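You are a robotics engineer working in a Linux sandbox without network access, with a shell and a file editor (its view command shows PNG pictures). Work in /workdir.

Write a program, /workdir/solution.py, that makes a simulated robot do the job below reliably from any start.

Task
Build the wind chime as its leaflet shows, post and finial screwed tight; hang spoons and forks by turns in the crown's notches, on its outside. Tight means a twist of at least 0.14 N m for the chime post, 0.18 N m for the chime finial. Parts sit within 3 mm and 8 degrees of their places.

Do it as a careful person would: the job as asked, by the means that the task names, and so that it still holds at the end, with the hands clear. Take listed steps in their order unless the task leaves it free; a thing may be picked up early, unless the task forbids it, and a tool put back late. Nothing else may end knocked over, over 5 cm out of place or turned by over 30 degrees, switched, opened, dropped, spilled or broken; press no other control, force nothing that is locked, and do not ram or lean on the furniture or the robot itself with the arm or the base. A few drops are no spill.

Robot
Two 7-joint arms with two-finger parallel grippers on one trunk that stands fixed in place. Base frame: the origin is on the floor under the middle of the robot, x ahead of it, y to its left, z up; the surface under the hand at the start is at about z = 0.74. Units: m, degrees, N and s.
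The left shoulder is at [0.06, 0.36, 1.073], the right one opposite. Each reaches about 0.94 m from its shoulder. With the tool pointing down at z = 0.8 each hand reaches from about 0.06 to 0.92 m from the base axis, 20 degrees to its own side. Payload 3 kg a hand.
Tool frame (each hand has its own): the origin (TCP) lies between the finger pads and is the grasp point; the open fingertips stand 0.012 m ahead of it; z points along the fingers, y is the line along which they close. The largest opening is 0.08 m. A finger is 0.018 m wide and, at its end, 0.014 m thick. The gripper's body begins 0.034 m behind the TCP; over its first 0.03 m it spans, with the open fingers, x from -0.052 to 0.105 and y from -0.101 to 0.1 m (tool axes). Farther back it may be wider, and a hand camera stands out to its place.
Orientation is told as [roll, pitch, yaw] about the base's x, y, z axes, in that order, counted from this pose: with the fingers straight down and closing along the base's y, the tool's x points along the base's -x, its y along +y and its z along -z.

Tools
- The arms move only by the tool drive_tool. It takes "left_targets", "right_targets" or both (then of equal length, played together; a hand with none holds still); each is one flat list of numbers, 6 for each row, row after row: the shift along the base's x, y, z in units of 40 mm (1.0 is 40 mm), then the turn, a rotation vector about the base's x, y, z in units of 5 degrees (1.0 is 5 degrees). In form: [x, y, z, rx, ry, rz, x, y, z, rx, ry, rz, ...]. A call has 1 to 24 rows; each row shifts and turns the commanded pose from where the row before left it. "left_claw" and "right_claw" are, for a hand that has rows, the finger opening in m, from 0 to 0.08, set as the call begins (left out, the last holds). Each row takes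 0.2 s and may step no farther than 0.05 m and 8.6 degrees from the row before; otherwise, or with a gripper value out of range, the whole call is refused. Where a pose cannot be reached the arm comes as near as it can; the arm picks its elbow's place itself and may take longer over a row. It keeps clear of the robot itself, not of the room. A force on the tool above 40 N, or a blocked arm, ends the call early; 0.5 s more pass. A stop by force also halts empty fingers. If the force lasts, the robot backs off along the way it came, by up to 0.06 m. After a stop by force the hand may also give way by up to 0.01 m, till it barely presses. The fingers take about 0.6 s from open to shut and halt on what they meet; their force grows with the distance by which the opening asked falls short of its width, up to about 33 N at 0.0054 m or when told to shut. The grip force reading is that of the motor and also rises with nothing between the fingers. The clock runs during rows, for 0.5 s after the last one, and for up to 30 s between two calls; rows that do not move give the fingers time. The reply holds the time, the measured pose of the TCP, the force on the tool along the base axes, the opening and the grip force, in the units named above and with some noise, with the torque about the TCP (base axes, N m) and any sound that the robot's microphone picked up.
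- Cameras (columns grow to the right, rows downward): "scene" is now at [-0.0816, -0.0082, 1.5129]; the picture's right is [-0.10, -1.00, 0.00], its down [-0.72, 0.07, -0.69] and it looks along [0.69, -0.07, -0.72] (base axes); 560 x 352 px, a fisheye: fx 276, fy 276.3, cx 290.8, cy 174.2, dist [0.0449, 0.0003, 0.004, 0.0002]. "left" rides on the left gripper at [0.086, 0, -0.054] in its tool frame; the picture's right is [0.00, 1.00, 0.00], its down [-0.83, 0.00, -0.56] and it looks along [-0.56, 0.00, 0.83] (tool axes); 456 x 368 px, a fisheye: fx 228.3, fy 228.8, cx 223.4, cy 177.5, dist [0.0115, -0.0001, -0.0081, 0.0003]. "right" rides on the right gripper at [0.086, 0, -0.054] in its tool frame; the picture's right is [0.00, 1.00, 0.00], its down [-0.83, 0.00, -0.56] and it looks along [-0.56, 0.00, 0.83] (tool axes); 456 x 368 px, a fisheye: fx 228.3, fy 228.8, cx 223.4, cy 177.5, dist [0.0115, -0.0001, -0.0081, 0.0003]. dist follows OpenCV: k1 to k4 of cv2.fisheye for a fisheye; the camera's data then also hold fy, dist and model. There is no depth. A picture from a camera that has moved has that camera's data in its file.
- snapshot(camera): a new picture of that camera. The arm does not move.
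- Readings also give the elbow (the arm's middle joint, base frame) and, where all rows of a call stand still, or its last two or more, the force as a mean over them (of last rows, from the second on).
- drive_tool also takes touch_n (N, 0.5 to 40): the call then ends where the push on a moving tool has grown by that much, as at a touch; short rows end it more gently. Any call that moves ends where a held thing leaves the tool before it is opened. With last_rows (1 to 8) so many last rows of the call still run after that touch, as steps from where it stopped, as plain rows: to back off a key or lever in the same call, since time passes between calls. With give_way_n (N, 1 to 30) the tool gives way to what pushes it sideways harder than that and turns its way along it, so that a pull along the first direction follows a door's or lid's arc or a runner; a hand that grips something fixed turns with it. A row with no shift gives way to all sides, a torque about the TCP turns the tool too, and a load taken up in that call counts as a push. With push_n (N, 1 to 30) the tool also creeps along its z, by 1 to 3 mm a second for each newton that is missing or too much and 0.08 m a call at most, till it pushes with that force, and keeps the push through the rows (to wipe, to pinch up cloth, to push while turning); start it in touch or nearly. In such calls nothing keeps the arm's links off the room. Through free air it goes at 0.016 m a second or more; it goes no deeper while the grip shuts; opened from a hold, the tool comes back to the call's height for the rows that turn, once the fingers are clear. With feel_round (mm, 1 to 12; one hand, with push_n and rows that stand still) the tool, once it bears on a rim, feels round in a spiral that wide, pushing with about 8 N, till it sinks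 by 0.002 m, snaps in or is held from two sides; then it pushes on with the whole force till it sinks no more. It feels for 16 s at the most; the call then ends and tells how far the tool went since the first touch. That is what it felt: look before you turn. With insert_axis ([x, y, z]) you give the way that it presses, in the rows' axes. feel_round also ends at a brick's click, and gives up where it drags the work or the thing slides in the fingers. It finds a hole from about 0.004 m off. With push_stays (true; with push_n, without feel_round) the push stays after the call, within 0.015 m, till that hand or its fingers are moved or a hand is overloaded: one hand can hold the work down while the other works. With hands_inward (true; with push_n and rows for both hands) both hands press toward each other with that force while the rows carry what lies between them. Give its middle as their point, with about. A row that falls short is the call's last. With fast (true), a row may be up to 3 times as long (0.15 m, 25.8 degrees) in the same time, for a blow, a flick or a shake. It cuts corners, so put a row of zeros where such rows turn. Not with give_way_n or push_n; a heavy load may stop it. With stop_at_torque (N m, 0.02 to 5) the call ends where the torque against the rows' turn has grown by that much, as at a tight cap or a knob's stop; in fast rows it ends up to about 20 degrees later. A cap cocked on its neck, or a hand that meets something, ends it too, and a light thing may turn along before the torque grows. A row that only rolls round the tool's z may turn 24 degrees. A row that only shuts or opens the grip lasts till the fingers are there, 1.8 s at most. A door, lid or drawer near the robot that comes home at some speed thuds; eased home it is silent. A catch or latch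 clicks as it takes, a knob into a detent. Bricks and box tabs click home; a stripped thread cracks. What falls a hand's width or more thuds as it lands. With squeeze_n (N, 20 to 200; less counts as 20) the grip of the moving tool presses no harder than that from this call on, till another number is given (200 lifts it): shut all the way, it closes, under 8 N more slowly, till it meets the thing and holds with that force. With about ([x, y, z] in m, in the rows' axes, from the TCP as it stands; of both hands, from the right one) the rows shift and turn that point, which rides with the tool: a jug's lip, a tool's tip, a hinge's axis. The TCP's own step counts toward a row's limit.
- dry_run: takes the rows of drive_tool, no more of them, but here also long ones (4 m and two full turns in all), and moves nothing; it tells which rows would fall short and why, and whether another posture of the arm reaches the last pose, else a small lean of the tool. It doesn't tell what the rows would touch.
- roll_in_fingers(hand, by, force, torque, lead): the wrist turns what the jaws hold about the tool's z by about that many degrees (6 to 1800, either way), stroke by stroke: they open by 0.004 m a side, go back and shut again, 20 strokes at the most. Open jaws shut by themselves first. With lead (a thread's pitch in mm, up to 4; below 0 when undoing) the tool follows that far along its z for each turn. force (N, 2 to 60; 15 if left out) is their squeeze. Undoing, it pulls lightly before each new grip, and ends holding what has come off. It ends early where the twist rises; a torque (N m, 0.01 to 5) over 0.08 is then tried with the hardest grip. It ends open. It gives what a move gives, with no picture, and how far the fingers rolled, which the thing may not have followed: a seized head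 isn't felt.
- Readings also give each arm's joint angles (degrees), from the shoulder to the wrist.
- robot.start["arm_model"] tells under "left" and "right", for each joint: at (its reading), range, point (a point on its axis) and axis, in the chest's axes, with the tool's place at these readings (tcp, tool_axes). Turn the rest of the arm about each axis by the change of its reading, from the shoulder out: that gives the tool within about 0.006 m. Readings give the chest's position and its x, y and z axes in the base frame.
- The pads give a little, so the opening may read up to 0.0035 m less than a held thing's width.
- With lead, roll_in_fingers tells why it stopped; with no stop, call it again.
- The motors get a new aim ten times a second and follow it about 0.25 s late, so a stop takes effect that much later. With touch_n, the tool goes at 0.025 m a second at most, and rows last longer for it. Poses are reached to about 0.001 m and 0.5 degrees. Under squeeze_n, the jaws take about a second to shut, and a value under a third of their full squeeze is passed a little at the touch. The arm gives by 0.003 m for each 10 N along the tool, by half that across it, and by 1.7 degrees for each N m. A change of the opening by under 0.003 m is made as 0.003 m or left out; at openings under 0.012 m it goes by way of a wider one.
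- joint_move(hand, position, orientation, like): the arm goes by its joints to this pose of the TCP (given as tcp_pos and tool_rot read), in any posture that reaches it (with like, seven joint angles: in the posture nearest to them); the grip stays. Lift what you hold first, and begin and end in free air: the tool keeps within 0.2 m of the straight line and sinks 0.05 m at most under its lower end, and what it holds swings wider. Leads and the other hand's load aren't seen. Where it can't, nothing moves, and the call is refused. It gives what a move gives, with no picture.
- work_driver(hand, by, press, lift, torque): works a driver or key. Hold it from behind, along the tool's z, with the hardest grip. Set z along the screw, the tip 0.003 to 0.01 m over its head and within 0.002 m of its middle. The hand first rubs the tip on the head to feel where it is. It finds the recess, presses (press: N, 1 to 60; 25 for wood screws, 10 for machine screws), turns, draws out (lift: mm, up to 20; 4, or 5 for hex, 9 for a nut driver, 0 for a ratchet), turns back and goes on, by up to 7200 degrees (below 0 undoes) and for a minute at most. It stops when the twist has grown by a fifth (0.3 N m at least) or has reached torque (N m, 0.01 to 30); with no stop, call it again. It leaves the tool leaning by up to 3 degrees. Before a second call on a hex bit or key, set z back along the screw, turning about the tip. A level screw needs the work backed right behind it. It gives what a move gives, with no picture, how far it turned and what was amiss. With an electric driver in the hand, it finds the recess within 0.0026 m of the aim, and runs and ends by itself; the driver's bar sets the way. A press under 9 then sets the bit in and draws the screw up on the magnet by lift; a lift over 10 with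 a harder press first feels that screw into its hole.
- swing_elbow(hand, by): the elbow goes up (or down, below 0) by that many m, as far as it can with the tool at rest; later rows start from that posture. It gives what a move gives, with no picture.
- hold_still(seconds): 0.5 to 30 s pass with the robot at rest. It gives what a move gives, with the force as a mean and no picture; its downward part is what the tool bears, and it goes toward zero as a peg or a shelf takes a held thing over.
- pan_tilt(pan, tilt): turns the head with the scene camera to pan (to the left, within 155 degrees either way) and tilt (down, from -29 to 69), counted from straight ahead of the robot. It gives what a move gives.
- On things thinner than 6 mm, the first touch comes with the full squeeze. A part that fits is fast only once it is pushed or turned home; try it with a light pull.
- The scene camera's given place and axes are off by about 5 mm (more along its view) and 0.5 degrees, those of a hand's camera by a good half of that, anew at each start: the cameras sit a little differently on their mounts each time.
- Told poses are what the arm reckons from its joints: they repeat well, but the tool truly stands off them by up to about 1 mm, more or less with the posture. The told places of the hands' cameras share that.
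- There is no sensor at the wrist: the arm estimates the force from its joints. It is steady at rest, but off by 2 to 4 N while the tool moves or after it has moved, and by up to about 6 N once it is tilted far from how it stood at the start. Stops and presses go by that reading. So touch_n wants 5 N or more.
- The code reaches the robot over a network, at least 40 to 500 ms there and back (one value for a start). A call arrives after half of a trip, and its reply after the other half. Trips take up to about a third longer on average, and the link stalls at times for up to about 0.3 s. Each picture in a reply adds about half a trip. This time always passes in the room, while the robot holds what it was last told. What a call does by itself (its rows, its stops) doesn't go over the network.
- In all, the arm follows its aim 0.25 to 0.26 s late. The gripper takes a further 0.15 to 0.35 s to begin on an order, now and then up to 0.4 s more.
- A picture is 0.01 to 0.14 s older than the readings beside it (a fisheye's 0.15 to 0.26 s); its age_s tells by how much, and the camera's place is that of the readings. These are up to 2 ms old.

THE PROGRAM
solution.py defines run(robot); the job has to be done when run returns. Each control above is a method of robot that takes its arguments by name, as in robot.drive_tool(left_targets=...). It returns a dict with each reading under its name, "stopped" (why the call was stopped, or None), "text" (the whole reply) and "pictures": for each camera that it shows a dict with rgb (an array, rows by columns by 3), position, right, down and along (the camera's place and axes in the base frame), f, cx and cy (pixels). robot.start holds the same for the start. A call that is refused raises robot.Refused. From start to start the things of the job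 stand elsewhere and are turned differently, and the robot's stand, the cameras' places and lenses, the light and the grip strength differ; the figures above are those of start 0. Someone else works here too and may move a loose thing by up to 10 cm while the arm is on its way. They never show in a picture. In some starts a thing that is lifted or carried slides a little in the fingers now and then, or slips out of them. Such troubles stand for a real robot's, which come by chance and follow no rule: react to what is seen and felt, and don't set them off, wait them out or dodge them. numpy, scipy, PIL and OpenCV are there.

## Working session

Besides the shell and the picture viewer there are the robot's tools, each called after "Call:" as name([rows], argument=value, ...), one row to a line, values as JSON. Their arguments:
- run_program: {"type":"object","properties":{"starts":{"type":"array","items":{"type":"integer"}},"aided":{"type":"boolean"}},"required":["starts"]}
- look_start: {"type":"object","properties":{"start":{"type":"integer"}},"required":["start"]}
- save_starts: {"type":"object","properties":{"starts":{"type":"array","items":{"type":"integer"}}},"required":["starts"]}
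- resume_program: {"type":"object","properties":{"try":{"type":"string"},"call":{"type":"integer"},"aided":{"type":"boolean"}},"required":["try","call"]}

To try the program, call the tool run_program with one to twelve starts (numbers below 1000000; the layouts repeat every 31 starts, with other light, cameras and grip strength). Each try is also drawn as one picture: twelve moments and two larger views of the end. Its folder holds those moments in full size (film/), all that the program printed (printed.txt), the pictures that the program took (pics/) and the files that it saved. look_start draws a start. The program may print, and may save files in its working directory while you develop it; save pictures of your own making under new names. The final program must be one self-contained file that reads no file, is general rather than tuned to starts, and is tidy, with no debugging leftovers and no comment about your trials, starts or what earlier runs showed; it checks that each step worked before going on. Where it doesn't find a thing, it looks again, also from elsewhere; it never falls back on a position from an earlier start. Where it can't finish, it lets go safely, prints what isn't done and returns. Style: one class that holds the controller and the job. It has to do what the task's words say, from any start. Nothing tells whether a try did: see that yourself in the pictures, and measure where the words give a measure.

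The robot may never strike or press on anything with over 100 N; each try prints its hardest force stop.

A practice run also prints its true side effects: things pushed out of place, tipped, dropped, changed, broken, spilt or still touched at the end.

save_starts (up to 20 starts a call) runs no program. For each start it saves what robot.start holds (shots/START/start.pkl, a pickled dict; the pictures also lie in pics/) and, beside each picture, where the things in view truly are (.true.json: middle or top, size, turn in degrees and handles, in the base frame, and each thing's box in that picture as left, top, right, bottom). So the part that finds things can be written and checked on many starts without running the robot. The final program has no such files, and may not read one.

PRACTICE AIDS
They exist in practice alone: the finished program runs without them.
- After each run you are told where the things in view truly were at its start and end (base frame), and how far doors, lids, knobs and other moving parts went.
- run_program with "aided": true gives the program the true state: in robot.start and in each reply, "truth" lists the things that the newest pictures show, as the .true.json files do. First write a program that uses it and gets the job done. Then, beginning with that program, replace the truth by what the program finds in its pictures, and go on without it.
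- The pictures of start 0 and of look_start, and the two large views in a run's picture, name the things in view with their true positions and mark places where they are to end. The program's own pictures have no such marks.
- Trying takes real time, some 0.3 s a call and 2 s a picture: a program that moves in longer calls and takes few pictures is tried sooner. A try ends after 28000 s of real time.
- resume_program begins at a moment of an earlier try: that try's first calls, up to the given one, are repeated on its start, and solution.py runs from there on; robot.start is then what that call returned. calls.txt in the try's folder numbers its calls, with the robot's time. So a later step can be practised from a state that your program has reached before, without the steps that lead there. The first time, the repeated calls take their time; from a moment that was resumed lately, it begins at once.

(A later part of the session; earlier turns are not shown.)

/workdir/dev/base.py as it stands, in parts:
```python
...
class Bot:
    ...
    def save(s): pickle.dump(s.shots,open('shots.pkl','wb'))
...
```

Call:
run_program(starts=[135,136,137,138,139,140,141,142,143,144])

```text
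start 135: the program ran to its end; ended at 1884 s after 933 calls; force stops 0; side effects: none; picture: runs/076_start135/film.png
truly, at the start (base frame, m): chime foot middle [0.725, -0.126, 0.757], turned 35.0 degrees; clapper disc middle [0.697, 0.261, 0.755], turned 91.0 degrees; copper tube middle [0.775, 0.215, 0.783], turned -90.0 degrees; chime bead middle [0.664, 0.131, 0.758], turned 113.0 degrees; copper crown middle [0.8, 0.09, 0.757], turned -90.0 degrees; chime bead middle [0.658, 0.175, 0.758], turned -154.0 degrees; chime dome middle [0.67, 0.065, 0.761], turned -90.0 degrees; chime spoon middle [0.628, -0.285, 0.831], turned -86.0 degrees; chime fork middle [0.71, -0.308, 0.831], turned -86.0 degrees; chime spoon middle [0.632, -0.339, 0.831], turned -86.0 degrees; chime fork middle [0.714, -0.362, 0.831], turned -86.0 degrees; chime spoon middle [0.635, -0.393, 0.831], turned -86.0 degrees; chime fork middle [0.717, -0.416, 0.831], turned -86.0 degrees; chime spoon middle [0.639, -0.447, 0.831], turned -86.0 degrees; chime fork middle [0.721, -0.47, 0.831], turned -86.0 degrees; chime post middle [0.845, 0.215, 0.864], turned -90.0 degrees
truly, at the end (base frame, m): chime foot middle [0.659, -0.071, 0.757], turned -13.0 degrees; clapper disc middle [0.659, -0.07, 0.82], turned 2.0 degrees; copper tube middle [0.659, -0.07, 0.863], turned -173.0 degrees; chime bead middle [0.659, -0.071, 0.908], turned 126.0 degrees; copper crown middle [0.658, -0.071, 0.927], turned -104.0 degrees; chime bead middle [0.659, -0.071, 0.946], turned 178.0 degrees; chime dome middle [0.659, -0.071, 0.969], turned -60.0 degrees; chime spoon middle [0.622, -0.012, 0.884], turned -156.0 degrees; chime fork middle [0.674, -0.004, 0.884], turned 162.0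 degrees; chime spoon middle [0.598, -0.106, 0.884], turned -60.0 degrees; chime fork middle [0.59, -0.054, 0.884], turned -105.0 degrees; chime spoon middle [0.694, -0.131, 0.884], turned 29.0 degrees; chime fork middle [0.642, -0.139, 0.884], turned -15.0 degrees; chime spoon middle [0.719, -0.035, 0.884], turned 119.0 degrees; chime fork middle [0.726, -0.087, 0.884], turned 75.0 degrees; chime post middle [0.659, -0.071, 0.878], turned -154.0 degrees
Trouble: the fork 1 slipped out of the fingers

start 136: the program ran to its end; ended at 831 s after 421 calls; force stops 0; side effects: chime post on the floor; picture: runs/076_start136/film.png
truly, at the start (base frame, m): chime foot middle [0.705, 0.035, 0.757], turned -13.0 degrees; clapper disc middle [0.597, 0.433, 0.753], turned -5.0 degrees; copper tube middle [0.775, 0.365, 0.783], turned -90.0 degrees; chime bead middle [0.691, 0.45, 0.75], turned 49.0 degrees; copper crown middle [0.8, 0.24, 0.757], turned -90.0 degrees; chime bead middle [0.567, 0.207, 0.75], turned -154.0 degrees; chime dome middle [0.642, 0.231, 0.761], turned 79.0 degrees; chime spoon middle [0.592, -0.148, 0.831], turned -66.0 degrees; chime fork middle [0.677, -0.14, 0.831], turned -66.0 degrees; chime spoon middle [0.615, -0.197, 0.831], turned -66.0 degrees; chime fork middle [0.699, -0.189, 0.831], turned -66.0 degrees; chime spoon middle [0.637, -0.246, 0.831], turned -66.0 degrees; chime fork middle [0.721, -0.239, 0.831], turned -66.0 degrees; chime spoon middle [0.659, -0.295, 0.831], turned -66.0 degrees; chime fork middle [0.744, -0.288, 0.831], turned -66.0 degrees; chime post middle [0.845, 0.365, 0.864], turned -90.0 degrees
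truly, at the end (base frame, m): chime foot middle [0.598, 0.049, 0.757], turned -4.0 degrees; clapper disc middle [0.597, 0.433, 0.753], turned -6.0 degrees; copper tube middle [0.732, 0.351, 0.783], turned -123.0 degrees; chime bead middle [0.668, 0.463, 0.75], turned 85.0 degrees; copper crown middle [0.795, 0.16, 0.757], turned -145.0 degrees; chime bead middle [0.567, 0.207, 0.75], turned -154.0 degrees; chime dome middle [0.637, 0.308, 0.761], turned 73.0 degrees; chime spoon middle [0.592, -0.148, 0.831], turned -66.0 degrees; chime fork middle [0.677, -0.14, 0.831], turned -66.0 degrees; chime spoon middle [0.615, -0.197, 0.831], turned -66.0 degrees; chime fork middle [0.699, -0.189, 0.831], turned -66.0 degrees; chime spoon middle [0.637, -0.246, 0.831], turned -66.0 degrees; chime fork middle [0.721, -0.239, 0.831], turned -66.0 degrees; chime spoon middle [0.659, -0.295, 0.831], turned -66.0 degrees; chime fork middle [0.744, -0.288, 0.831], turned -66.0 degrees; chime post middle [0.731, 0.824, 0.009], turned 3.0 degrees
Trouble: the post slipped out of the fingers
Trouble: the post could not be grasped
Trouble: the post slipped out of the fingers
Trouble: the tube slipped out of the fingers
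Trouble: the post is not to be found
Trouble: the post is not to be found
Trouble: the post is not to be found
Not done: screw on the post, put on the disc, put on the tube, put on the bead 1, put on the crown, put on the bead 2, put on the dome, screw on the finial, find the notches, hang spoon 1, hang spoon 2, hang spoon 3, hang spoon 4, hang fork 1, hang fork 2, hang fork 3, hang fork 4, put back the rack, take the hand clear

start 137: the program ran to its end; ended at 1826 s after 911 calls; force stops 0; side effects: none; picture: runs/076_start137/film.png
truly, at the start (base frame, m): chime foot middle [0.819, 0.028, 0.757], turned -3.0 degrees; clapper disc middle [0.585, 0.427, 0.753], turned 60.0 degrees; copper tube middle [0.775, 0.365, 0.783], turned -90.0 degrees; chime bead middle [0.699, 0.327, 0.758], turned -49.0 degrees; copper crown middle [0.8, 0.24, 0.757], turned -90.0 degrees; chime bead middle [0.718, 0.462, 0.75], turned -161.0 degrees; chime dome middle [0.67, 0.215, 0.761], turned -90.0 degrees; chime spoon middle [0.63, -0.141, 0.831], turned -76.0 degrees; chime fork middle [0.714, -0.15, 0.831], turned -76.0 degrees; chime spoon middle [0.643, -0.194, 0.831], turned -76.0 degrees; chime fork middle [0.727, -0.202, 0.831], turned -76.0 degrees; chime spoon middle [0.655, -0.246, 0.831], turned -76.0 degrees; chime fork middle [0.74, -0.255, 0.831], turned -76.0 degrees; chime spoon middle [0.668, -0.299, 0.831], turned -76.0 degrees; chime fork middle [0.752, -0.307, 0.831], turned -76.0 degrees; chime post middle [0.845, 0.365, 0.864], turned -90.0 degrees
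truly, at the end (base frame, m): chime foot middle [0.594, 0.055, 0.757], turned -48.0 degrees; clapper disc middle [0.595, 0.055, 0.82], turned 8.0 degrees; copper tube middle [0.594, 0.055, 0.863], turned 143.0 degrees; chime bead middle [0.595, 0.055, 0.908], turned -85.0 degrees; copper crown middle [0.594, 0.055, 0.927], turned -98.0 degrees; chime bead middle [0.594, 0.055, 0.946], turned 139.0 degrees; chime dome middle [0.594, 0.055, 0.969], turned -9.0 degrees; chime spoon middle [0.525, 0.065, 0.884], turned -98.0 degrees; chime fork middle [0.552, 0.112, 0.884], turned -143.0 degrees; chime spoon middle [0.584, -0.014, 0.884], turned -8.0 degrees; chime fork middle [0.539, 0.014, 0.884], turned -58.0 degrees; chime spoon middle [0.664, 0.047, 0.884], turned 82.0 degrees; chime fork middle [0.637, -0.001, 0.884], turned 38.0 degrees; chime spoon middle [0.604, 0.125, 0.884], turned 172.0 degrees; chime fork middle [0.651, 0.097, 0.884], turned 127.0 degrees; chime post middle [0.594, 0.055, 0.878], turned -158.0 degrees
Trouble: the tube slipped out of the fingers

start 138: the program ran to its end; ended at 1761 s after 922 calls; force stops 0; side effects: none; picture: runs/076_start138/film.png
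truly, at the start (base frame, m): chime foot middle [0.79, -0.039, 0.757], turned -53.0 degrees; clapper disc middle [0.672, 0.359, 0.756], turned 123.0 degrees; copper tube middle [0.82, 0.325, 0.783], turned -90.0 degrees; chime bead middle [0.736, 0.234, 0.758], turned 164.0 degrees; copper crown middle [0.844, 0.2, 0.757], turned -90.0 degrees; chime bead middle [0.639, 0.2, 0.758], turned -157.0 degrees; chime dome middle [0.714, 0.175, 0.761], turned -90.0 degrees; chime spoon middle [0.744, -0.204, 0.831], turned -83.0 degrees; chime fork middle [0.827, -0.222, 0.831], turned -83.0 degrees; chime spoon middle [0.75, -0.257, 0.831], turned -83.0 degrees; chime fork middle [0.833, -0.276, 0.831], turned -83.0 degrees; chime spoon middle [0.756, -0.311, 0.831], turned -83.0 degrees; chime fork middle [0.839, -0.33, 0.831], turned -83.0 degrees; chime spoon middle [0.763, -0.365, 0.831], turned -83.0 degrees; chime fork middle [0.845, -0.383, 0.831], turned -83.0 degrees; chime post middle [0.89, 0.324, 0.864], turned -90.0 degrees
truly, at the end (base frame, m): chime foot middle [0.646, -0.03, 0.757], turned -72.0 degrees; clapper disc middle [0.646, -0.03, 0.82], turned 4.0 degrees; copper tube middle [0.646, -0.03, 0.863], turned -176.0 degrees; chime bead middle [0.646, -0.03, 0.908], turned 99.0 degrees; copper crown middle [0.646, -0.03, 0.927], turned -103.0 degrees; chime bead middle [0.646, -0.03, 0.946], turned 177.0 degrees; chime dome middle [0.646, -0.03, 0.969], turned -105.0 degrees; chime spoon middle [0.607, 0.03, 0.884], turned -147.0 degrees; chime fork middle [0.661, 0.038, 0.884], turned 168.0 degrees; chime spoon middle [0.586, -0.068, 0.884], turned -56.0 degrees; chime fork middle [0.578, -0.014, 0.884], turned -104.0 degrees; chime spoon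 middle [0.683, -0.089, 0.884], turned 32.0 degrees; chime fork middle [0.63, -0.098, 0.884], turned -12.0 degrees; chime spoon middle [0.706, 0.008, 0.884], turned 122.0 degrees; chime fork middle [0.714, -0.044, 0.884], turned 76.0 degrees; chime post middle [0.646, -0.03, 0.878], turned -132.0 degrees

start 139: the program ran to its end; ended at 1725 s after 831 calls; force stops 0; side effects: none; picture: runs/076_start139/film.png
truly, at the start (base frame, m): chime foot middle [0.748, -0.039, 0.757], turned -99.0 degrees; clapper disc middle [0.586, 0.338, 0.756], turned 179.0 degrees; copper tube middle [0.771, 0.308, 0.783], turned -89.0 degrees; chime bead middle [0.693, 0.313, 0.758], turned 97.0 degrees; copper crown middle [0.797, 0.183, 0.757], turned -89.0 degrees; chime bead middle [0.579, 0.265, 0.758], turned 130.0 degrees; chime dome middle [0.674, 0.212, 0.761], turned -158.0 degrees; chime spoon middle [0.678, -0.187, 0.831], turned -113.0 degrees; chime fork middle [0.741, -0.244, 0.831], turned -113.0 degrees; chime spoon middle [0.657, -0.237, 0.831], turned -113.0 degrees; chime fork middle [0.72, -0.294, 0.831], turned -113.0 degrees; chime spoon middle [0.636, -0.287, 0.831], turned -113.0 degrees; chime fork middle [0.699, -0.344, 0.831], turned -113.0 degrees; chime spoon middle [0.615, -0.337, 0.831], turned -113.0 degrees; chime fork middle [0.678, -0.394, 0.831], turned -113.0 degrees; chime post middle [0.841, 0.309, 0.864], turned -89.0 degrees
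truly, at the end (base frame, m): chime foot middle [0.61, 0.017, 0.757], turned -109.0 degrees; clapper disc middle [0.611, 0.017, 0.82], turned 50.0 degrees; copper tube middle [0.611, 0.016, 0.863], turned -176.0 degrees; chime bead middle [0.61, 0.017, 0.908], turned 155.0 degrees; copper crown middle [0.61, 0.017, 0.927], turned -100.0 degrees; chime bead middle [0.611, 0.017, 0.946], turned 167.0 degrees; chime dome middle [0.61, 0.017, 0.969], turned 169.0 degrees; chime spoon middle [0.543, 0.03, 0.884], turned -100.0 degrees; chime fork middle [0.57, 0.075, 0.884], turned -146.0 degrees; chime spoon middle [0.598, -0.052, 0.884], turned -9.0 degrees; chime fork middle [0.552, -0.023, 0.884], turned -56.0 degrees; chime spoon middle [0.68, 0.004, 0.884], turned 79.0 degrees; chime fork middle [0.65, -0.042, 0.884], turned 35.0 degrees; chime spoon middle [0.623, 0.086, 0.884], turned 169.0 degrees; chime fork middle [0.669, 0.056, 0.884], turned 124.0 degrees; chime post middle [0.61, 0.017, 0.878], turned -126.0 degrees
Trouble: the dome slipped out of the fingers
Trouble: the right arm touches something

start 140: the program ran to its end; ended at 1797 s after 869 calls; force stops 0; side effects: none; picture: runs/076_start140/film.png
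truly, at the start (base frame, m): chime foot middle [0.758, -0.068, 0.757], turned -77.0 degrees; clapper disc middle [0.64, 0.245, 0.756], turned -90.0 degrees; copper tube middle [0.775, 0.265, 0.783], turned -90.0 degrees; chime bead middle [0.568, 0.306, 0.75], turned -124.0 degrees; copper crown middle [0.8, 0.14, 0.757], turned -90.0 degrees; chime bead middle [0.717, 0.359, 0.75], turned -32.0 degrees; chime dome middle [0.659, 0.128, 0.761], turned -123.0 degrees; chime spoon middle [0.656, -0.261, 0.831], turned -90.0 degrees; chime fork middle [0.736, -0.289, 0.831], turned -90.0 degrees; chime spoon middle [0.656, -0.315, 0.831], turned -90.0 degrees; chime fork middle [0.737, -0.343, 0.831], turned -90.0 degrees; chime spoon middle [0.657, -0.369, 0.831], turned -90.0 degrees; chime fork middle [0.737, -0.397, 0.831], turned -90.0 degrees; chime spoon middle [0.657, -0.423, 0.831], turned -90.0 degrees; chime fork middle [0.737, -0.451, 0.831], turned -90.0 degrees; chime post middle [0.845, 0.265, 0.864], turned -90.0 degrees
truly, at the end (base frame, m): chime foot middle [0.605, -0.032, 0.757], turned -128.0 degrees; clapper disc middle [0.604, -0.032, 0.82], turned -179.0 degrees; copper tube middle [0.605, -0.031, 0.863], turned 179.0 degrees; chime bead middle [0.605, -0.032, 0.946], turned -136.0 degrees; copper crown middle [0.604, -0.032, 0.927], turned -104.0 degrees; chime bead middle [0.605, -0.032, 0.908], turned -28.0 degrees; chime dome middle [0.605, -0.032, 0.969], turned 166.0 degrees; chime spoon middle [0.536, -0.014, 0.884], turned -104.0 degrees; chime fork middle [0.569, 0.029, 0.884], turned -148.0 degrees; chime spoon middle [0.587, -0.1, 0.884], turned -17.0 degrees; chime fork middle [0.544, -0.068, 0.884], turned -60.0 degrees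; chime spoon middle [0.673, -0.048, 0.884], turned 72.0 degrees; chime fork middle [0.639, -0.093, 0.884], turned 23.0 degrees; chime spoon middle [0.622, 0.037, 0.884], turned 165.0 degrees; chime fork middle [0.664, 0.003, 0.884], turned 125.0 degrees; chime post middle [0.605, -0.032, 0.878], turned -173.0 degrees
Trouble: the spoon 4 could not be grasped

start 141: the program ran to its end; ended at 4191 s after 2022 calls; force stops 0; side effects: none; picture: runs/076_start141/film.png
truly, at the start (base frame, m): chime foot middle [0.783, -0.143, 0.757], turned 177.0 degrees; clapper disc middle [0.64, 0.195, 0.756], turned -90.0 degrees; copper tube middle [0.775, 0.215, 0.783], turned -90.0 degrees; chime bead middle [0.69, 0.304, 0.75], turned 152.0 degrees; copper crown middle [0.8, 0.09, 0.757], turned -90.0 degrees; chime bead middle [0.635, 0.124, 0.758], turned 12.0 degrees; chime dome middle [0.67, 0.065, 0.761], turned -90.0 degrees; chime spoon middle [0.749, -0.281, 0.831], turned -114.0 degrees; chime fork middle [0.811, -0.339, 0.831], turned -114.0 degrees; chime spoon middle [0.727, -0.33, 0.831], turned -114.0 degrees; chime fork middle [0.789, -0.389, 0.831], turned -114.0 degrees; chime spoon middle [0.705, -0.38, 0.831], turned -114.0 degrees; chime fork middle [0.767, -0.438, 0.831], turned -114.0 degrees; chime spoon middle [0.683, -0.429, 0.831], turned -114.0 degrees; chime fork middle [0.744, -0.487, 0.831], turned -114.0 degrees; chime post middle [0.845, 0.215, 0.864], turned -90.0 degrees
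truly, at the end (base frame, m): chime foot middle [0.607, -0.08, 0.757], turned 153.0 degrees; clapper disc middle [0.607, -0.08, 0.82], turned 179.0 degrees; copper tube middle [0.607, -0.08, 0.863], turned -180.0 degrees; chime bead middle [0.607, -0.08, 0.908], turned 167.0 degrees; copper crown middle [0.607, -0.08, 0.927], turned -108.0 degrees; chime bead middle [0.607, -0.08, 0.946], turned -8.0 degrees; chime dome middle [0.607, -0.08, 0.969], turned -65.0 degrees; chime spoon middle [0.54, -0.059, 0.884], turned -109.0 degrees; chime fork middle [0.576, -0.019, 0.884], turned -154.0 degrees; chime spoon middle [0.585, -0.147, 0.884], turned -19.0 degrees; chime fork middle [0.544, -0.112, 0.884], turned -63.0 degrees; chime spoon middle [0.674, -0.102, 0.884], turned 70.0 degrees; chime fork middle [0.638, -0.141, 0.884], turned 25.0 degrees; chime spoon middle [0.629, -0.014, 0.884], turned 161.0 degrees; chime fork middle [0.668, -0.051, 0.884], turned 114.0 degrees; chime post middle [0.607, -0.08, 0.878], turned -152.0 degrees
Trouble: the fork 3 slipped out of the fingers
Trouble: the fork 3 slipped out of the fingers
Trouble: the fork 3 slipped out of the fingers
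Trouble: the fork 4 slipped out of the fingers
Trouble: the fork 4 is out of reach
Trouble: the fork 4 is out of reach
Trouble: the fork 4 is out of reach
Trouble: the fork 4 is out of reach
Trouble: the fork 4 is out of reach

start 142: the program ran to its end; ended at 2125 s after 969 calls; force stops 0; side effects: none; picture: runs/076_start142/film.png
truly, at the start (base frame, m): chime foot middle [0.837, 0.034, 0.757], turned 157.0 degrees; clapper disc middle [0.717, 0.474, 0.748], turned 70.0 degrees; copper tube middle [0.775, 0.365, 0.783], turned -90.0 degrees; chime bead middle [0.629, 0.309, 0.758], turned 27.0 degrees; copper crown middle [0.8, 0.24, 0.757], turned -90.0 degrees; chime bead middle [0.533, 0.363, 0.75], turned 39.0 degrees; chime dome middle [0.67, 0.215, 0.761], turned -90.0 degrees; chime spoon middle [0.713, -0.134, 0.831], turned -102.0 degrees; chime fork middle [0.785, -0.178, 0.831], turned -102.0 degrees; chime spoon middle [0.701, -0.186, 0.831], turned -102.0 degrees; chime fork middle [0.774, -0.231, 0.831], turned -102.0 degrees; chime spoon middle [0.69, -0.239, 0.831], turned -102.0 degrees; chime fork middle [0.762, -0.284, 0.831], turned -102.0 degrees; chime spoon middle [0.678, -0.292, 0.831], turned -102.0 degrees; chime fork middle [0.751, -0.336, 0.831], turned -102.0 degrees; chime post middle [0.845, 0.365, 0.864], turned -90.0 degrees
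truly, at the end (base frame, m): chime foot middle [0.597, 0.049, 0.757], turned 165.0 degrees; clapper disc middle [0.596, 0.049, 0.82], turned -38.0 degrees; copper tube middle [0.596, 0.049, 0.863], turned -167.0 degrees; chime bead middle [0.597, 0.049, 0.946], turned 1.0 degrees; copper crown middle [0.596, 0.049, 0.927], turned -99.0 degrees; chime bead middle [0.597, 0.049, 0.908], turned 10.0 degrees; chime dome middle [0.597, 0.049, 0.969], turned -9.0 degrees; chime spoon middle [0.527, 0.059, 0.884], turned -99.0 degrees; chime fork middle [0.555, 0.104, 0.884], turned -142.0 degrees; chime spoon middle [0.586, -0.02, 0.884], turned -8.0 degrees; chime fork middle [0.541, 0.007, 0.884], turned -53.0 degrees; chime spoon middle [0.666, 0.039, 0.884], turned 82.0 degrees; chime fork middle [0.638, -0.008, 0.884], turned 35.0 degrees; chime spoon middle [0.606, 0.118, 0.884], turned 171.0 degrees; chime fork middle [0.653, 0.091, 0.884], turned 126.0 degrees; chime post middle [0.597, 0.049, 0.878], turned -126.0 degrees

start 143: the program ran to its end; ended at 1956 s after 970 calls; force stops 0; side effects: none; picture: runs/076_start143/film.png
truly, at the start (base frame, m): chime foot middle [0.747, -0.058, 0.757], turned -17.0 degrees; clapper disc middle [0.653, 0.247, 0.756], turned 94.0 degrees; copper tube middle [0.825, 0.265, 0.783], turned -90.0 degrees; chime bead middle [0.634, 0.34, 0.75], turned -108.0 degrees; copper crown middle [0.85, 0.14, 0.757], turned -90.0 degrees; chime bead middle [0.704, 0.354, 0.75], turned 124.0 degrees; chime dome middle [0.72, 0.115, 0.761], turned -90.0 degrees; chime spoon middle [0.793, -0.241, 0.831], turned -97.0 degrees; chime fork middle [0.869, -0.279, 0.831], turned -97.0 degrees; chime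 spoon middle [0.787, -0.295, 0.831], turned -97.0 degrees; chime fork middle [0.862, -0.333, 0.831], turned -97.0 degrees; chime spoon middle [0.78, -0.349, 0.831], turned -97.0 degrees; chime fork middle [0.856, -0.386, 0.831], turned -97.0 degrees; chime spoon middle [0.773, -0.402, 0.831], turned -97.0 degrees; chime fork middle [0.849, -0.44, 0.831], turned -97.0 degrees; chime post middle [0.895, 0.265, 0.864], turned -90.0 degrees
truly, at the end (base frame, m): chime foot middle [0.649, -0.051, 0.757], turned -66.0 degrees; clapper disc middle [0.649, -0.051, 0.82], turned 2.0 degrees; copper tube middle [0.649, -0.051, 0.863], turned -178.0 degrees; chime bead middle [0.649, -0.051, 0.946], turned -94.0 degrees; copper crown middle [0.649, -0.051, 0.927], turned -104.0 degrees; chime bead middle [0.649, -0.051, 0.908], turned 140.0 degrees; chime dome middle [0.649, -0.052, 0.969], turned -150.0 degrees; chime spoon middle [0.614, 0.008, 0.884], turned -149.0 degrees; chime fork middle [0.667, 0.017, 0.884], turned 165.0 degrees; chime spoon middle [0.591, -0.086, 0.884], turned -60.0 degrees; chime fork middle [0.581, -0.034, 0.884], turned -105.0 degrees; chime spoon middle [0.685, -0.111, 0.884], turned 30.0 degrees; chime fork middle [0.633, -0.12, 0.884], turned -15.0 degrees; chime spoon middle [0.71, -0.015, 0.884], turned 121.0 degrees; chime fork middle [0.718, -0.068, 0.884], turned 75.0 degrees; chime post middle [0.649, -0.051, 0.878], turned -153.0 degrees

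start 144: the program ran to its end; ended at 1952 s after 844 calls; force stops 0; side effects: none; picture: runs/076_start144/film.png
truly, at the start (base frame, m): chime foot middle [0.838, -0.066, 0.757], turned 5.0 degrees; clapper disc middle [0.571, 0.137, 0.755], turned 27.0 degrees; copper tube middle [0.775, 0.265, 0.783], turned -90.0 degrees; chime bead middle [0.721, 0.285, 0.758], turned -62.0 degrees; copper crown middle [0.8, 0.14, 0.757], turned -90.0 degrees; chime bead middle [0.635, 0.353, 0.75], turned 54.0 degrees; chime dome middle [0.706, 0.36, 0.753], turned 163.0 degrees; chime spoon middle [0.626, -0.209, 0.831], turned -80.0 degrees; chime fork middle [0.71, -0.223, 0.831], turned -80.0 degrees; chime spoon middle [0.635, -0.263, 0.831], turned -80.0 degrees; chime fork middle [0.719, -0.276, 0.831], turned -80.0 degrees; chime spoon middle [0.645, -0.316, 0.831], turned -80.0 degrees; chime fork middle [0.728, -0.329, 0.831], turned -80.0 degrees; chime spoon middle [0.654, -0.369, 0.831], turned -80.0 degrees; chime fork middle [0.738, -0.383, 0.831], turned -80.0 degrees; chime post middle [0.845, 0.265, 0.864], turned -90.0 degrees
truly, at the end (base frame, m): chime foot middle [0.646, -0.021, 0.757], turned -7.0 degrees; clapper disc middle [0.646, -0.021, 0.82], turned 5.0 degrees; copper tube middle [0.646, -0.021, 0.863], turned -178.0 degrees; chime bead middle [0.646, -0.021, 0.908], turned -9.0 degrees; copper crown middle [0.647, -0.021, 0.927], turned -102.0 degrees; chime bead middle [0.647, -0.022, 0.946], turned -28.0 degrees; chime dome middle [0.647, -0.022, 0.969], turned 123.0 degrees; chime spoon middle [0.608, 0.038, 0.884], turned -146.0 degrees; chime fork middle [0.661, 0.047, 0.884], turned 168.0 degrees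; chime spoon middle [0.589, -0.06, 0.884], turned -57.0 degrees; chime fork middle [0.578, -0.007, 0.884], turned -102.0 degrees; chime spoon middle [0.685, -0.08, 0.884], turned 33.0 degrees; chime fork middle [0.632, -0.09, 0.884], turned -10.0 degrees; chime spoon middle [0.706, 0.017, 0.884], turned 123.0 degrees; chime fork middle [0.716, -0.036, 0.884], turned 78.0 degrees; chime post middle [0.646, -0.021, 0.878], turned -132.0 degrees
```

```bash
cd /workdir && cmp solution.py tmp/final_076.py && echo same && python3 -m py_compile solution.py && wc -l solution.py && ls runs | grep 076 && ls runs/076_start139 && cat runs/076_start139/printed.txt | head -50
```

```text
same
2411 solution.py
076_start135
076_start136
076_start137
076_start138
076_start139
076_start140
076_start141
076_start142
076_start143
076_start144
calls.txt
film
film.png
pics
printed.txt
solution.py
Trouble: the dome slipped out of the fingers
Trouble: the right arm touches something
```

```bash
cd /workdir && for s in 135 136 137 138 139 140 141 142 143 144; do echo "== $s"; cat runs/076_start$s/printed.txt | tail -22; ls runs/076_start$s/film | tr '\n' ' '; echo; done
```

```text
== 135
Trouble: the fork 1 slipped out of the fingers
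00_0s.png 01_51s.png 02_105s.png 03_151s.png 04_246s.png 05_420s.png 06_647s.png 07_933s.png 08_1168s.png 09_1366s.png 10_1680s.png 11_1884s.png 
== 136
Trouble: the post slipped out of the fingers
Trouble: the post could not be grasped
Trouble: the post slipped out of the fingers
Trouble: the tube slipped out of the fingers
Trouble: the post is not to be found
Trouble: the post is not to be found
Trouble: the post is not to be found
Not done: screw on the post, put on the disc, put on the tube, put on the bead 1, put on the crown, put on the bead 2, put on the dome, screw on the finial, find the notches, hang spoon 1, hang spoon 2, hang spoon 3, hang spoon 4, hang fork 1, hang fork 2, hang fork 3, hang fork 4, put back the rack, take the hand clear
00_0s.png 01_44s.png 02_75s.png 03_112s.png 04_142s.png 05_202s.png 06_254s.png 07_353s.png 08_446s.png 09_619s.png 10_726s.png 11_831s.png 
== 137
Trouble: the tube slipped out of the fingers
00_0s.png 01_67s.png 02_108s.png 03_174s.png 04_246s.png 05_442s.png 06_609s.png 07_881s.png 08_1035s.png 09_1310s.png 10_1531s.png 11_1826s.png 
== 138
00_0s.png 01_63s.png 02_100s.png 03_166s.png 04_233s.png 05_436s.png 06_598s.png 07_862s.png 08_1007s.png 09_1263s.png 10_1476s.png 11_1761s.png 
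== 139
Trouble: the dome slipped out of the fingers
Trouble: the right arm touches something
00_0s.png 01_53s.png 02_109s.png 03_158s.png 04_220s.png 05_399s.png 06_550s.png 07_854s.png 08_1051s.png 09_1235s.png 10_1519s.png 11_1725s.png 
== 140
Trouble: the spoon 4 could not be grasped
00_0s.png 01_49s.png 02_102s.png 03_150s.png 04_236s.png 05_399s.png 06_616s.png 07_844s.png 08_1115s.png 09_1304s.png 10_1604s.png 11_1797s.png 
== 141
Trouble: the fork 3 slipped out of the fingers
Trouble: the fork 3 slipped out of the fingers
Trouble: the fork 3 slipped out of the fingers
Trouble: the fork 4 slipped out of the fingers
Trouble: the fork 4 is out of reach
Trouble: the fork 4 is out of reach
Trouble: the fork 4 is out of reach
Trouble: the fork 4 is out of reach
Trouble: the fork 4 is out of reach
00_0s.png 01_95s.png 02_158s.png 03_310s.png 04_687s.png 05_1046s.png 06_1337s.png 07_1842s.png 08_2523s.png 09_3277s.png 10_3637s.png 11_4191s.png 
== 142
00_0s.png 01_58s.png 02_111s.png 03_180s.png 04_284s.png 05_506s.png 06_695s.png 07_907s.png 08_1118s.png 09_1402s.png 10_1760s.png 11_2125s.png 
== 143
00_0s.png 01_67s.png 02_113s.png 03_182s.png 04_251s.png 05_472s.png 06_651s.png 07_940s.png 08_1102s.png 09_1413s.png 10_1652s.png 11_1956s.png 
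== 144
00_0s.png 01_58s.png 02_108s.png 03_157s.png 04_250s.png 05_446s.png 06_687s.png 07_896s.png 08_1105s.png 09_1340s.png 10_1654s.png 11_1952s.png 
```

```bash
cd /workdir && python3 -c "
from PIL import Image
for s in range(135,145):
    print(s, Image.open(f'runs/076_start{s}/film.png').size)
"
```

```text
135 (1280, 1000)
136 (1280, 1000)
137 (1280, 1000)
138 (1280, 1000)
139 (1280, 1000)
140 (1280, 1000)
141 (1280, 1000)
142 (1280, 1000)
143 (1280, 1000)
144 (1280, 1000)
```

View /workdir/runs/076_start141/film.png

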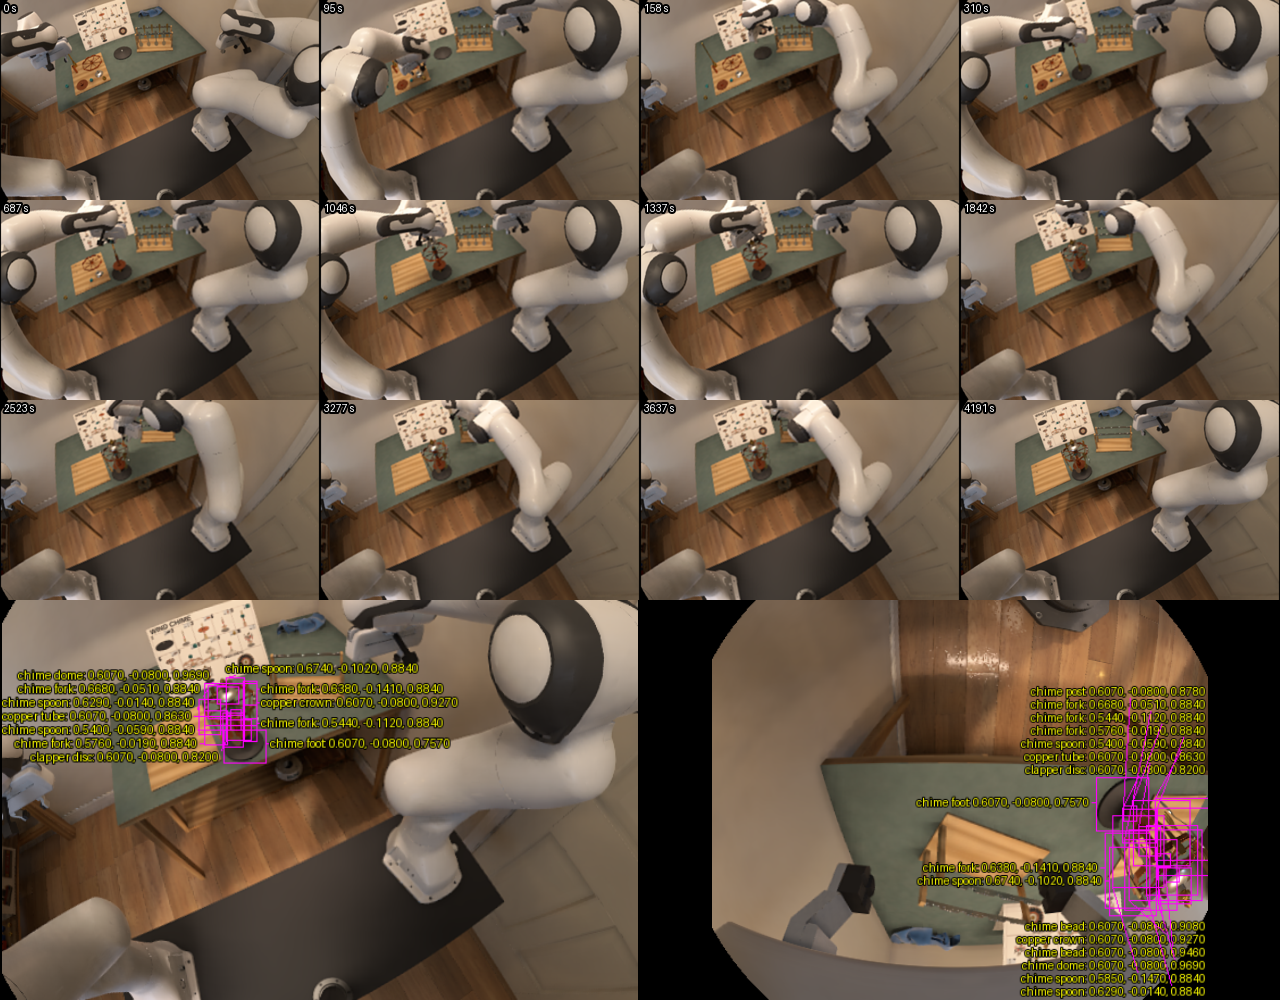

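```bash
cd /workdir && python3 -c "
from PIL import Image, ImageDraw
import glob, os
S=[135,137,138,139,140,141,142,143,144]
W=Image.new('RGB',(456*3,368*3))
for i,s in enumerate(S):
    fs=[f for f in glob.glob(f'runs/076_start{s}/pics/*') if f.endswith(('.png','.jpg')) and 'scene' not in f]
    fs.sort(key=lambda f:int(os.path.basename(f).split('_')[0]))
    print(s,len(fs),fs[-1])
    im=Image.open(fs[-1]).convert('RGB').resize((456,368))
    ImageDraw.Draw(im).text((5,5),str(s),fill='yellow')
    W.paste(im,(456*(i%3),368*(i//3)))
W.save('tmp/end076.png')
"
```

```text
135 184 runs/076_start135/pics/990_right.png
137 164 runs/076_start137/pics/969_right.png
138 171 runs/076_start138/pics/980_right.png
139 168 runs/076_start139/pics/887_right.png
140 183 runs/076_start140/pics/926_right.png
141 435 runs/076_start141/pics/2096_right.png
142 165 runs/076_start142/pics/1031_right.png
143 159 runs/076_start143/pics/1028_right.png
144 163 runs/076_start144/pics/905_right.png
```

View /workdir/tmp/end076.png

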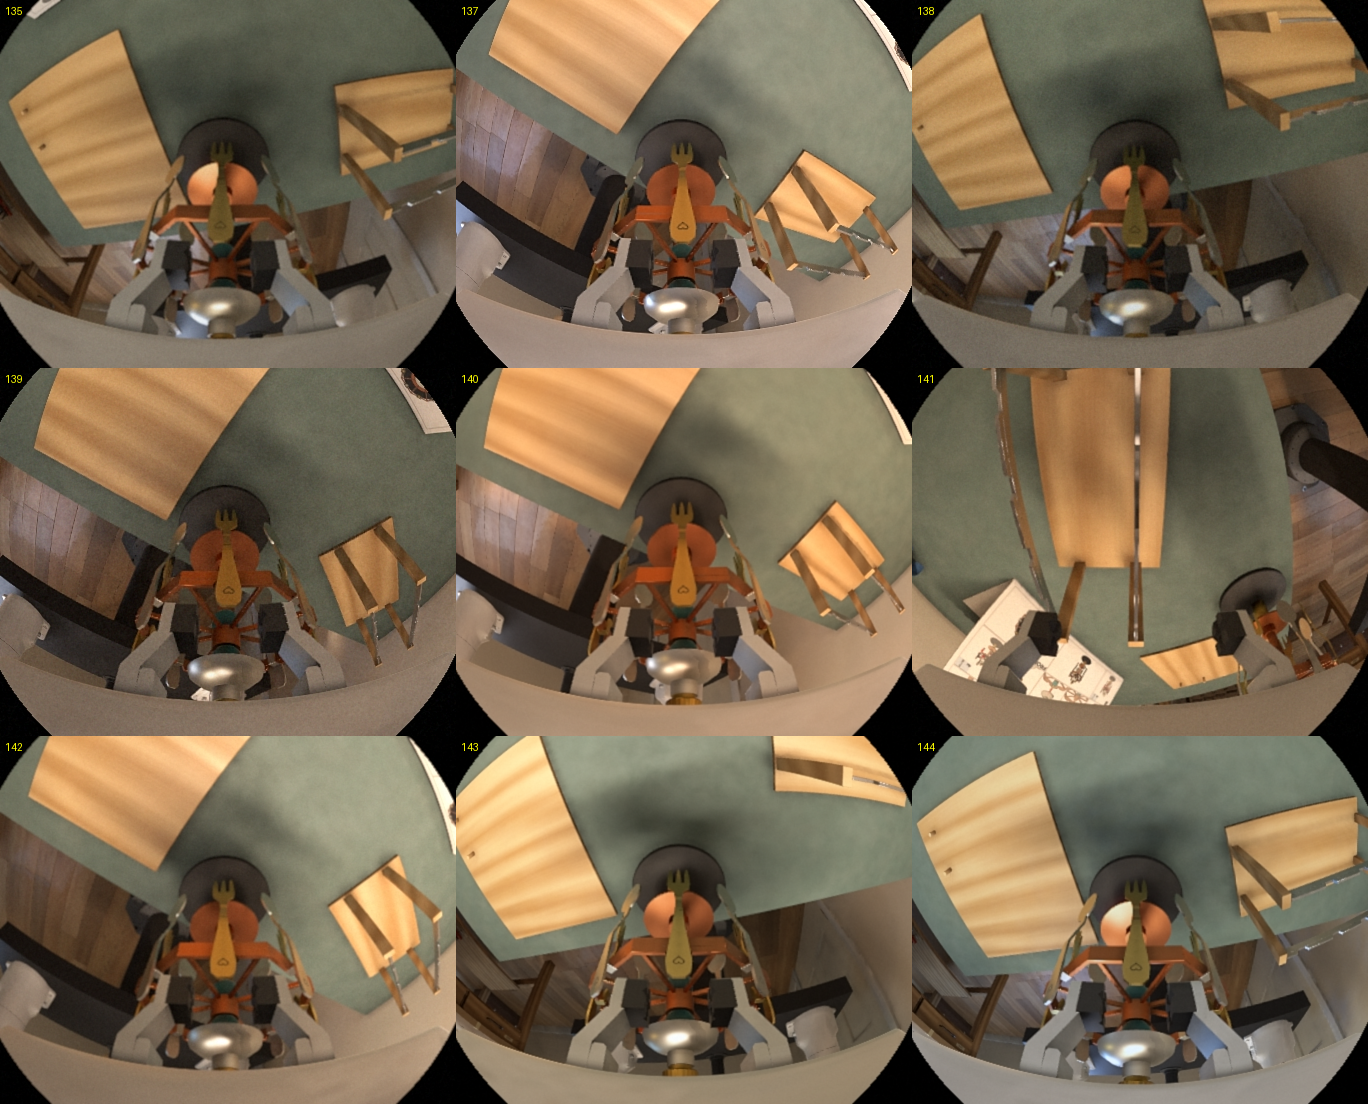

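```bash
cd /workdir && sed -n 1,6p runs/076_start139/calls.txt; grep -n "roll_in" runs/076_start139/calls.txt | cut -c1-200 | tail; grep -n -i "stop\|block\|touch" runs/076_start139/calls.txt | grep -v -i "touch_n\|stop_at" | cut -c1-260 | tail -10; grep -n "touches something" -B22 -A6 solution.py | head -70
```

```text
1 1.0 s drive_tool
2 2.2 s drive_tool
3 3.8 s drive_tool
4 4.8 s drive_tool
5 6.0 s joint_move
6 7.3 s drive_tool
165:165 357.4 s roll_in_fingers
517:517 1051.2 s roll_in_fingers
518:518 1112.6 s roll_in_fingers
519:519 1148.2 s roll_in_fingers
525:525 1171.1 s roll_in_fingers
944-        """The hand's yaw, counted on as far as its wrist is wound, and its lean."""
945-        tcp, tool = self.pose(hand)
946-        forearm, bend, wrist = self.reading[hand + "_joint angles"][4:]
947-        wound = self.outward(hand, tcp) + SIDE[hand] * (wrist + forearm * np.cos(np.radians(bend)))
948-        yaw = wound + wrap(bearing(tool[:, 1]) - 90 - wound)
949-        return np.array([yaw, np.degrees(np.arctan2(tool[:, 2] @ heading(yaw), -tool[2, 2]))])
950-
951-    def width(self, hand):
952-        return self.reading[hand + "_width"]
953-
954-    def drive(self, hand, rows, width=None, **options):
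955-        """Plays rows of shifts (m) and turns (degrees); tells whether they ran to their end without a touch."""
956-        goal = self.pose(hand)[0] + np.sum(rows, axis=0)[:3]
957-        rows = np.array(rows) / [0.04, 0.04, 0.04, 5, 5, 5]
958-        if width is not None and hand not in self.held:
959-            options[hand + "_claw"] = width
960-        for first in range(0, len(rows), 24):
961-            options[hand + "_targets"] = rows[first:first + 24].ravel().tolist()
962-            self.reading = self.robot.drive_tool(**options)
963-            self.check_grip(hand)
964-            if "leant on" in self.reading["text"]:
965-                self.raise_elbow(hand)
966:                raise RuntimeError(f"the {hand} arm touches something")
967-            if "asked" in (self.reading["stopped"] or ""):
968-                return False
969-            if self.reading["stopped"]:
970-                raise RuntimeError(f"the {hand} hand met something")
971-        if np.linalg.norm(self.pose(hand)[0] - goal) > 0.012:
972-            raise RuntimeError(f"the {hand} arm fell short")
```

```bash
cd /workdir && grep -n "def .*finial" -A48 solution.py | head -170; ls runs/076_start139/pics | grep png | sort -n | tr '\n' ' '
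```

```text
405:def finial_pose(views, thing, floor, anew):
406-    """Fits the finial, whose glints mislead an outline, by its silhouette; `anew` tries all ways it may rest."""
407-    middle = thing["place"] + KNURL * thing["axes"][:, 2]
408-    windows = [colour_window(view, "brass", middle) for view in views]
409-    ways = [(0, 0), *itertools.product(range(0, 360, 30), TILTS["finial"])] if anew else [thing["pose"][2:]]
410-    things = [rested(thing, (*middle[:2], *way), floor) for way in ways]
411-    for step, count in ((3, 6), (1.5, 3), (0.7, 2), (0.3, 1)):
412-        for thing in things:
413-            best, before = overlap(windows, thing), -1
414-            steps = step * np.diag([MM, MM, 4, 0])[:3 if thing["pose"][3] else 2]
415-            while best > before + 0.002:
416-                before = best
417-                for change in np.vstack([steps, -steps]):
418-                    trial = rested(thing, thing["pose"] + change, floor)
419-                    merit = overlap(windows, trial)
420-                    if merit > best:
421-                        best = merit
422-                        thing.update(trial)
423-            thing["support"] = best ** 2
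424-        things.sort(key=lambda other: -other["support"])
425-        things = [other for k, other in enumerate(things) if k < count or not other["pose"][3]]
426-    return things[0]
427-
428-
429-# ---------------------------------------------------------------- the parts, in mm
430-
431-def lathe(*profile, bore=False):
432-    """A turned body from its radii and heights, bottom to top."""
433-    top = profile[-1][1]
434-    end = [(4, top), (4, top - 1)] if bore else [(0, top)]
435-    return np.array([(0, profile[0][1]), *profile, *end], float) * MM
436-
437-
438-def slab(corners, origin, first, second, thickness):
439-    """The edges of a flat polygon of some thickness: two ends and two face normals each."""
440-    first, second = np.array(first, float), np.array(second, float)
441-    face = np.cross(first, second)
442-    points = origin + np.array(corners, float) @ [first, second]
443-    sides = unit(np.cross(np.roll(points, -1, 0) - points, face))
444-    half, wires = face * thickness / 2, []
445-    for i, (a, b) in enumerate(zip(points, np.roll(points, -1, 0))):
446-        wires += [((a + s * half) * MM, (b + s * half) * MM, s * face, sides[i]) for s in (-1, 1)]
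447-        if thickness > 5:
448-            wires.append(((a - half) * MM, (a + half) * MM, sides[i - 1], sides[i]))
449-    return np.array(wires)
450-
451-
452-def block(middle, size):
453-    x, y = size[0] / 2, size[1] / 2
--
2095:    def fit_finial(self):
2096-        """Sets the finial on the post and screws it tight."""
2097-        seat = SEATS["finial"] * MM
2098-        if "finial" not in self.built:
2099-            self.set_on_thread("finial", POST_TOP, 0.012)
2100-        self.straddle(seat + 0.018)
2101-        for _ in range(3):
2102-            if self.roll("finial", 1080):
2103-                break
2104-        self.shift("left", 0.05 * UP)
2105-        if self.finial_gap() > 0.0035:
2106-            raise RuntimeError("the finial does not go down its thread")
2107-        self.straddle(seat + 0.012)
2108-        if not any("rose" in self.roll("finial", 180, torque=0.2) for _ in range(3)):
2109-            raise RuntimeError("the finial does not get tight")
2110-        self.shift("left", 0.05 * UP)
2111-        self.park("left")
2112-
2113:    def finial_gap(self):
2114-        """Sees how far the finial stands above its seat."""
2115-        seat = point_of(self.things["foot"], STACK["finial"] * MM)
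2116-        window = colour_window(self.look("left"), "brass", seat + 0.016 * UP)
2117-        fits = [(overlap([window], new_thing("finial", seat + gap * UP)), gap) for gap in np.arange(-3, 13) * MM]
2118-        return max(fits)[1]
2119-
2120-    # ------------------------------------------------------------ hanging the cutlery
2121-
2122-    def count_notches(self):
2123-        """Sees how the crown is turned, and gives the spoons every other notch and the forks those between."""
2124-        if not self.find_on_post("right", "crown") or "crown" not in self.built:
2125-            raise RuntimeError("the crown is not to be seen")
2126-        first = self.outward("right", self.things["foot"]["place"]) - 112.5
2127-        first += wrap(bearing(self.things["crown"]["axes"][:, 0]) - first, 45)
2128-        self.notches = {name: first + 45 * k for name, k in zip(SLOTS, (1, 3, 5, 7, 0, 2, 4, 6))}
2129-
2130-    def hung_at(self, name):
2131-        """A spoon or fork as it hangs in its notch."""
2132-        crown, yaw = self.things["crown"], self.notches[name]
2133-        drift = wrap(bearing(crown["axes"][:, 0]) - yaw, 45)
2134-        self.notches = {other: notch + drift for other, notch in self.notches.items()}
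2135-        return new_thing(name.split()[0], crown["place"] - 0.0745 * heading(yaw + drift) + 0.035 * UP, yaw + drift)
2136-
2137-    def piece_grip(self, name, piece):
2138-        """A grip of the right hand on a spoon's or fork's handle: lengthwise, or across it if it lies."""
2139-        yaw, lean = attitude_along(piece)
2140-        options = [(yaw + wound, lean + more) for wound in (0, 360) for more in (0, 4, 8, 12, 18, 24)]
2141-        shifts, boxes = [np.zeros(3)], (swept_boxes if "fallen" in piece else hand_boxes)(opening_for(piece))
2142-        if "fallen" in piece and propped(piece):  # only its top stands out over the rail
2143-            options = [(yaw, 0), (yaw + 360, 0)]
2144-            shifts = [MM * (piece["axes"] @ (0, y, 3) + 16 * UP) for y in (0, 3, -3)]
2145-        elif "fallen" in piece:
2146-            options = [(yaw + 180 * k, lean) for k in range(-1, 4) for lean in range(-40, 25, 8)]
2147-            shifts = [MM * piece["axes"] @ (x, 0, z) for z in (-6, -13, -20) for x in (0, 4, -4)]
2148-        for shift in shifts:
2149-            grip = self.best_grip("right", [grasp_point(piece) + shift], boxes, options, [name])
2150-            if grip:
2151-                return grip[0], grip[1] + shift
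2152-        return None
2153-
2154-    def pick_up(self, name):
2155-        """Picks up a fallen spoon or fork by its handle; if it lies badly for that, lays it elsewhere."""
2156-        piece = self.things[name]
2157-        if self.misses[name] % 2 or not self.piece_grip(name, piece) or propped(piece) and any(self.pinch_ways(name)):
2158-            return self.fetch(name, self.things["foot"]["place"])
2159-        self.misses[name] += 1
2160-        self.grasp("right", name, lambda seen: self.piece_grip(name, seen))
2161-        self.draw_out("right")
000_left.png 000_right.png 000_scene.png 013_left.png 016_left.png 020_left.png 023_left.png 025_left.png 033_right.png 036_right.png 040_right.png 044_right.png 046_right.png 054_left.png 057_left.png 059_left.png 063_left.png 065_left.png 069_left.png 072_left.png 074_left.png 085_left.png 087_left.png 089_left.png 111_right.png 114_right.png 116_right.png 121_right.png 124_right.png 126_right.png 128_right.png 138_right.png 145_left.png 147_left.png 149_left.png 154_left.png 160_left.png 163_left.png 165_left.png 173_left.png 176_left.png 178_left.png 179_left.png 208_left.png 227_left.png 234_left.png 236_left.png 238_left.png 245_left.png 248_left.png 250_left.png 251_left.png 295_left.png 298_left.png 300_left.png 302_left.png 313_left.png 316_left.png 318_left.png 319_left.png 336_left.png 343_left.png 345_left.png 347_left.png 353_left.png 356_left.png 358_left.png 359_left.png 371_left.png 374_left.png 376_left.png 378_left.png 386_left.png 390_left.png 392_left.png 393_left.png 403_left.png 406_left.png 408_left.png 411_left.png 416_left.png 419_left.png 421_left.png 422_left.png 459_left.png 462_left.png 465_left.png 467_left.png 482_left.png 484_left.png 488_left.png 490_left.png 492_left.png 495_left.png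 497_left.png 499_left.png 505_left.png 508_left.png 510_left.png 511_left.png 529_left.png 532_left.png 534_left.png 536_left.png 539_left.png 541_left.png 543_left.png 552_left.png 555_left.png 557_left.png 558_left.png 573_left.png 585_right.png 588_right.png 590_right.png 592_right.png 607_right.png 609_right.png 610_right.png 617_right.png 621_right.png 623_right.png 625_right.png 640_right.png 642_right.png 643_right.png 649_right.png 655_right.png 658_right.png 660_right.png 676_right.png 678_right.png 679_right.png 688_right.png 695_right.png 697_right.png 699_right.png 723_right.png 725_right.png 726_right.png 736_right.png 749_right.png 751_right.png 753_right.png 769_right.png 771_right.png 772_right.png 780_right.png 784_right.png 786_right.png 788_right.png 805_right.png 807_right.png 808_right.png 814_right.png 821_right.png 823_right.png 825_right.png 840_right.png 842_right.png 843_right.png 852_right.png 858_right.png 860_right.png 862_right.png 878_right.png 880_right.png 881_right.png 887_right.png 
```

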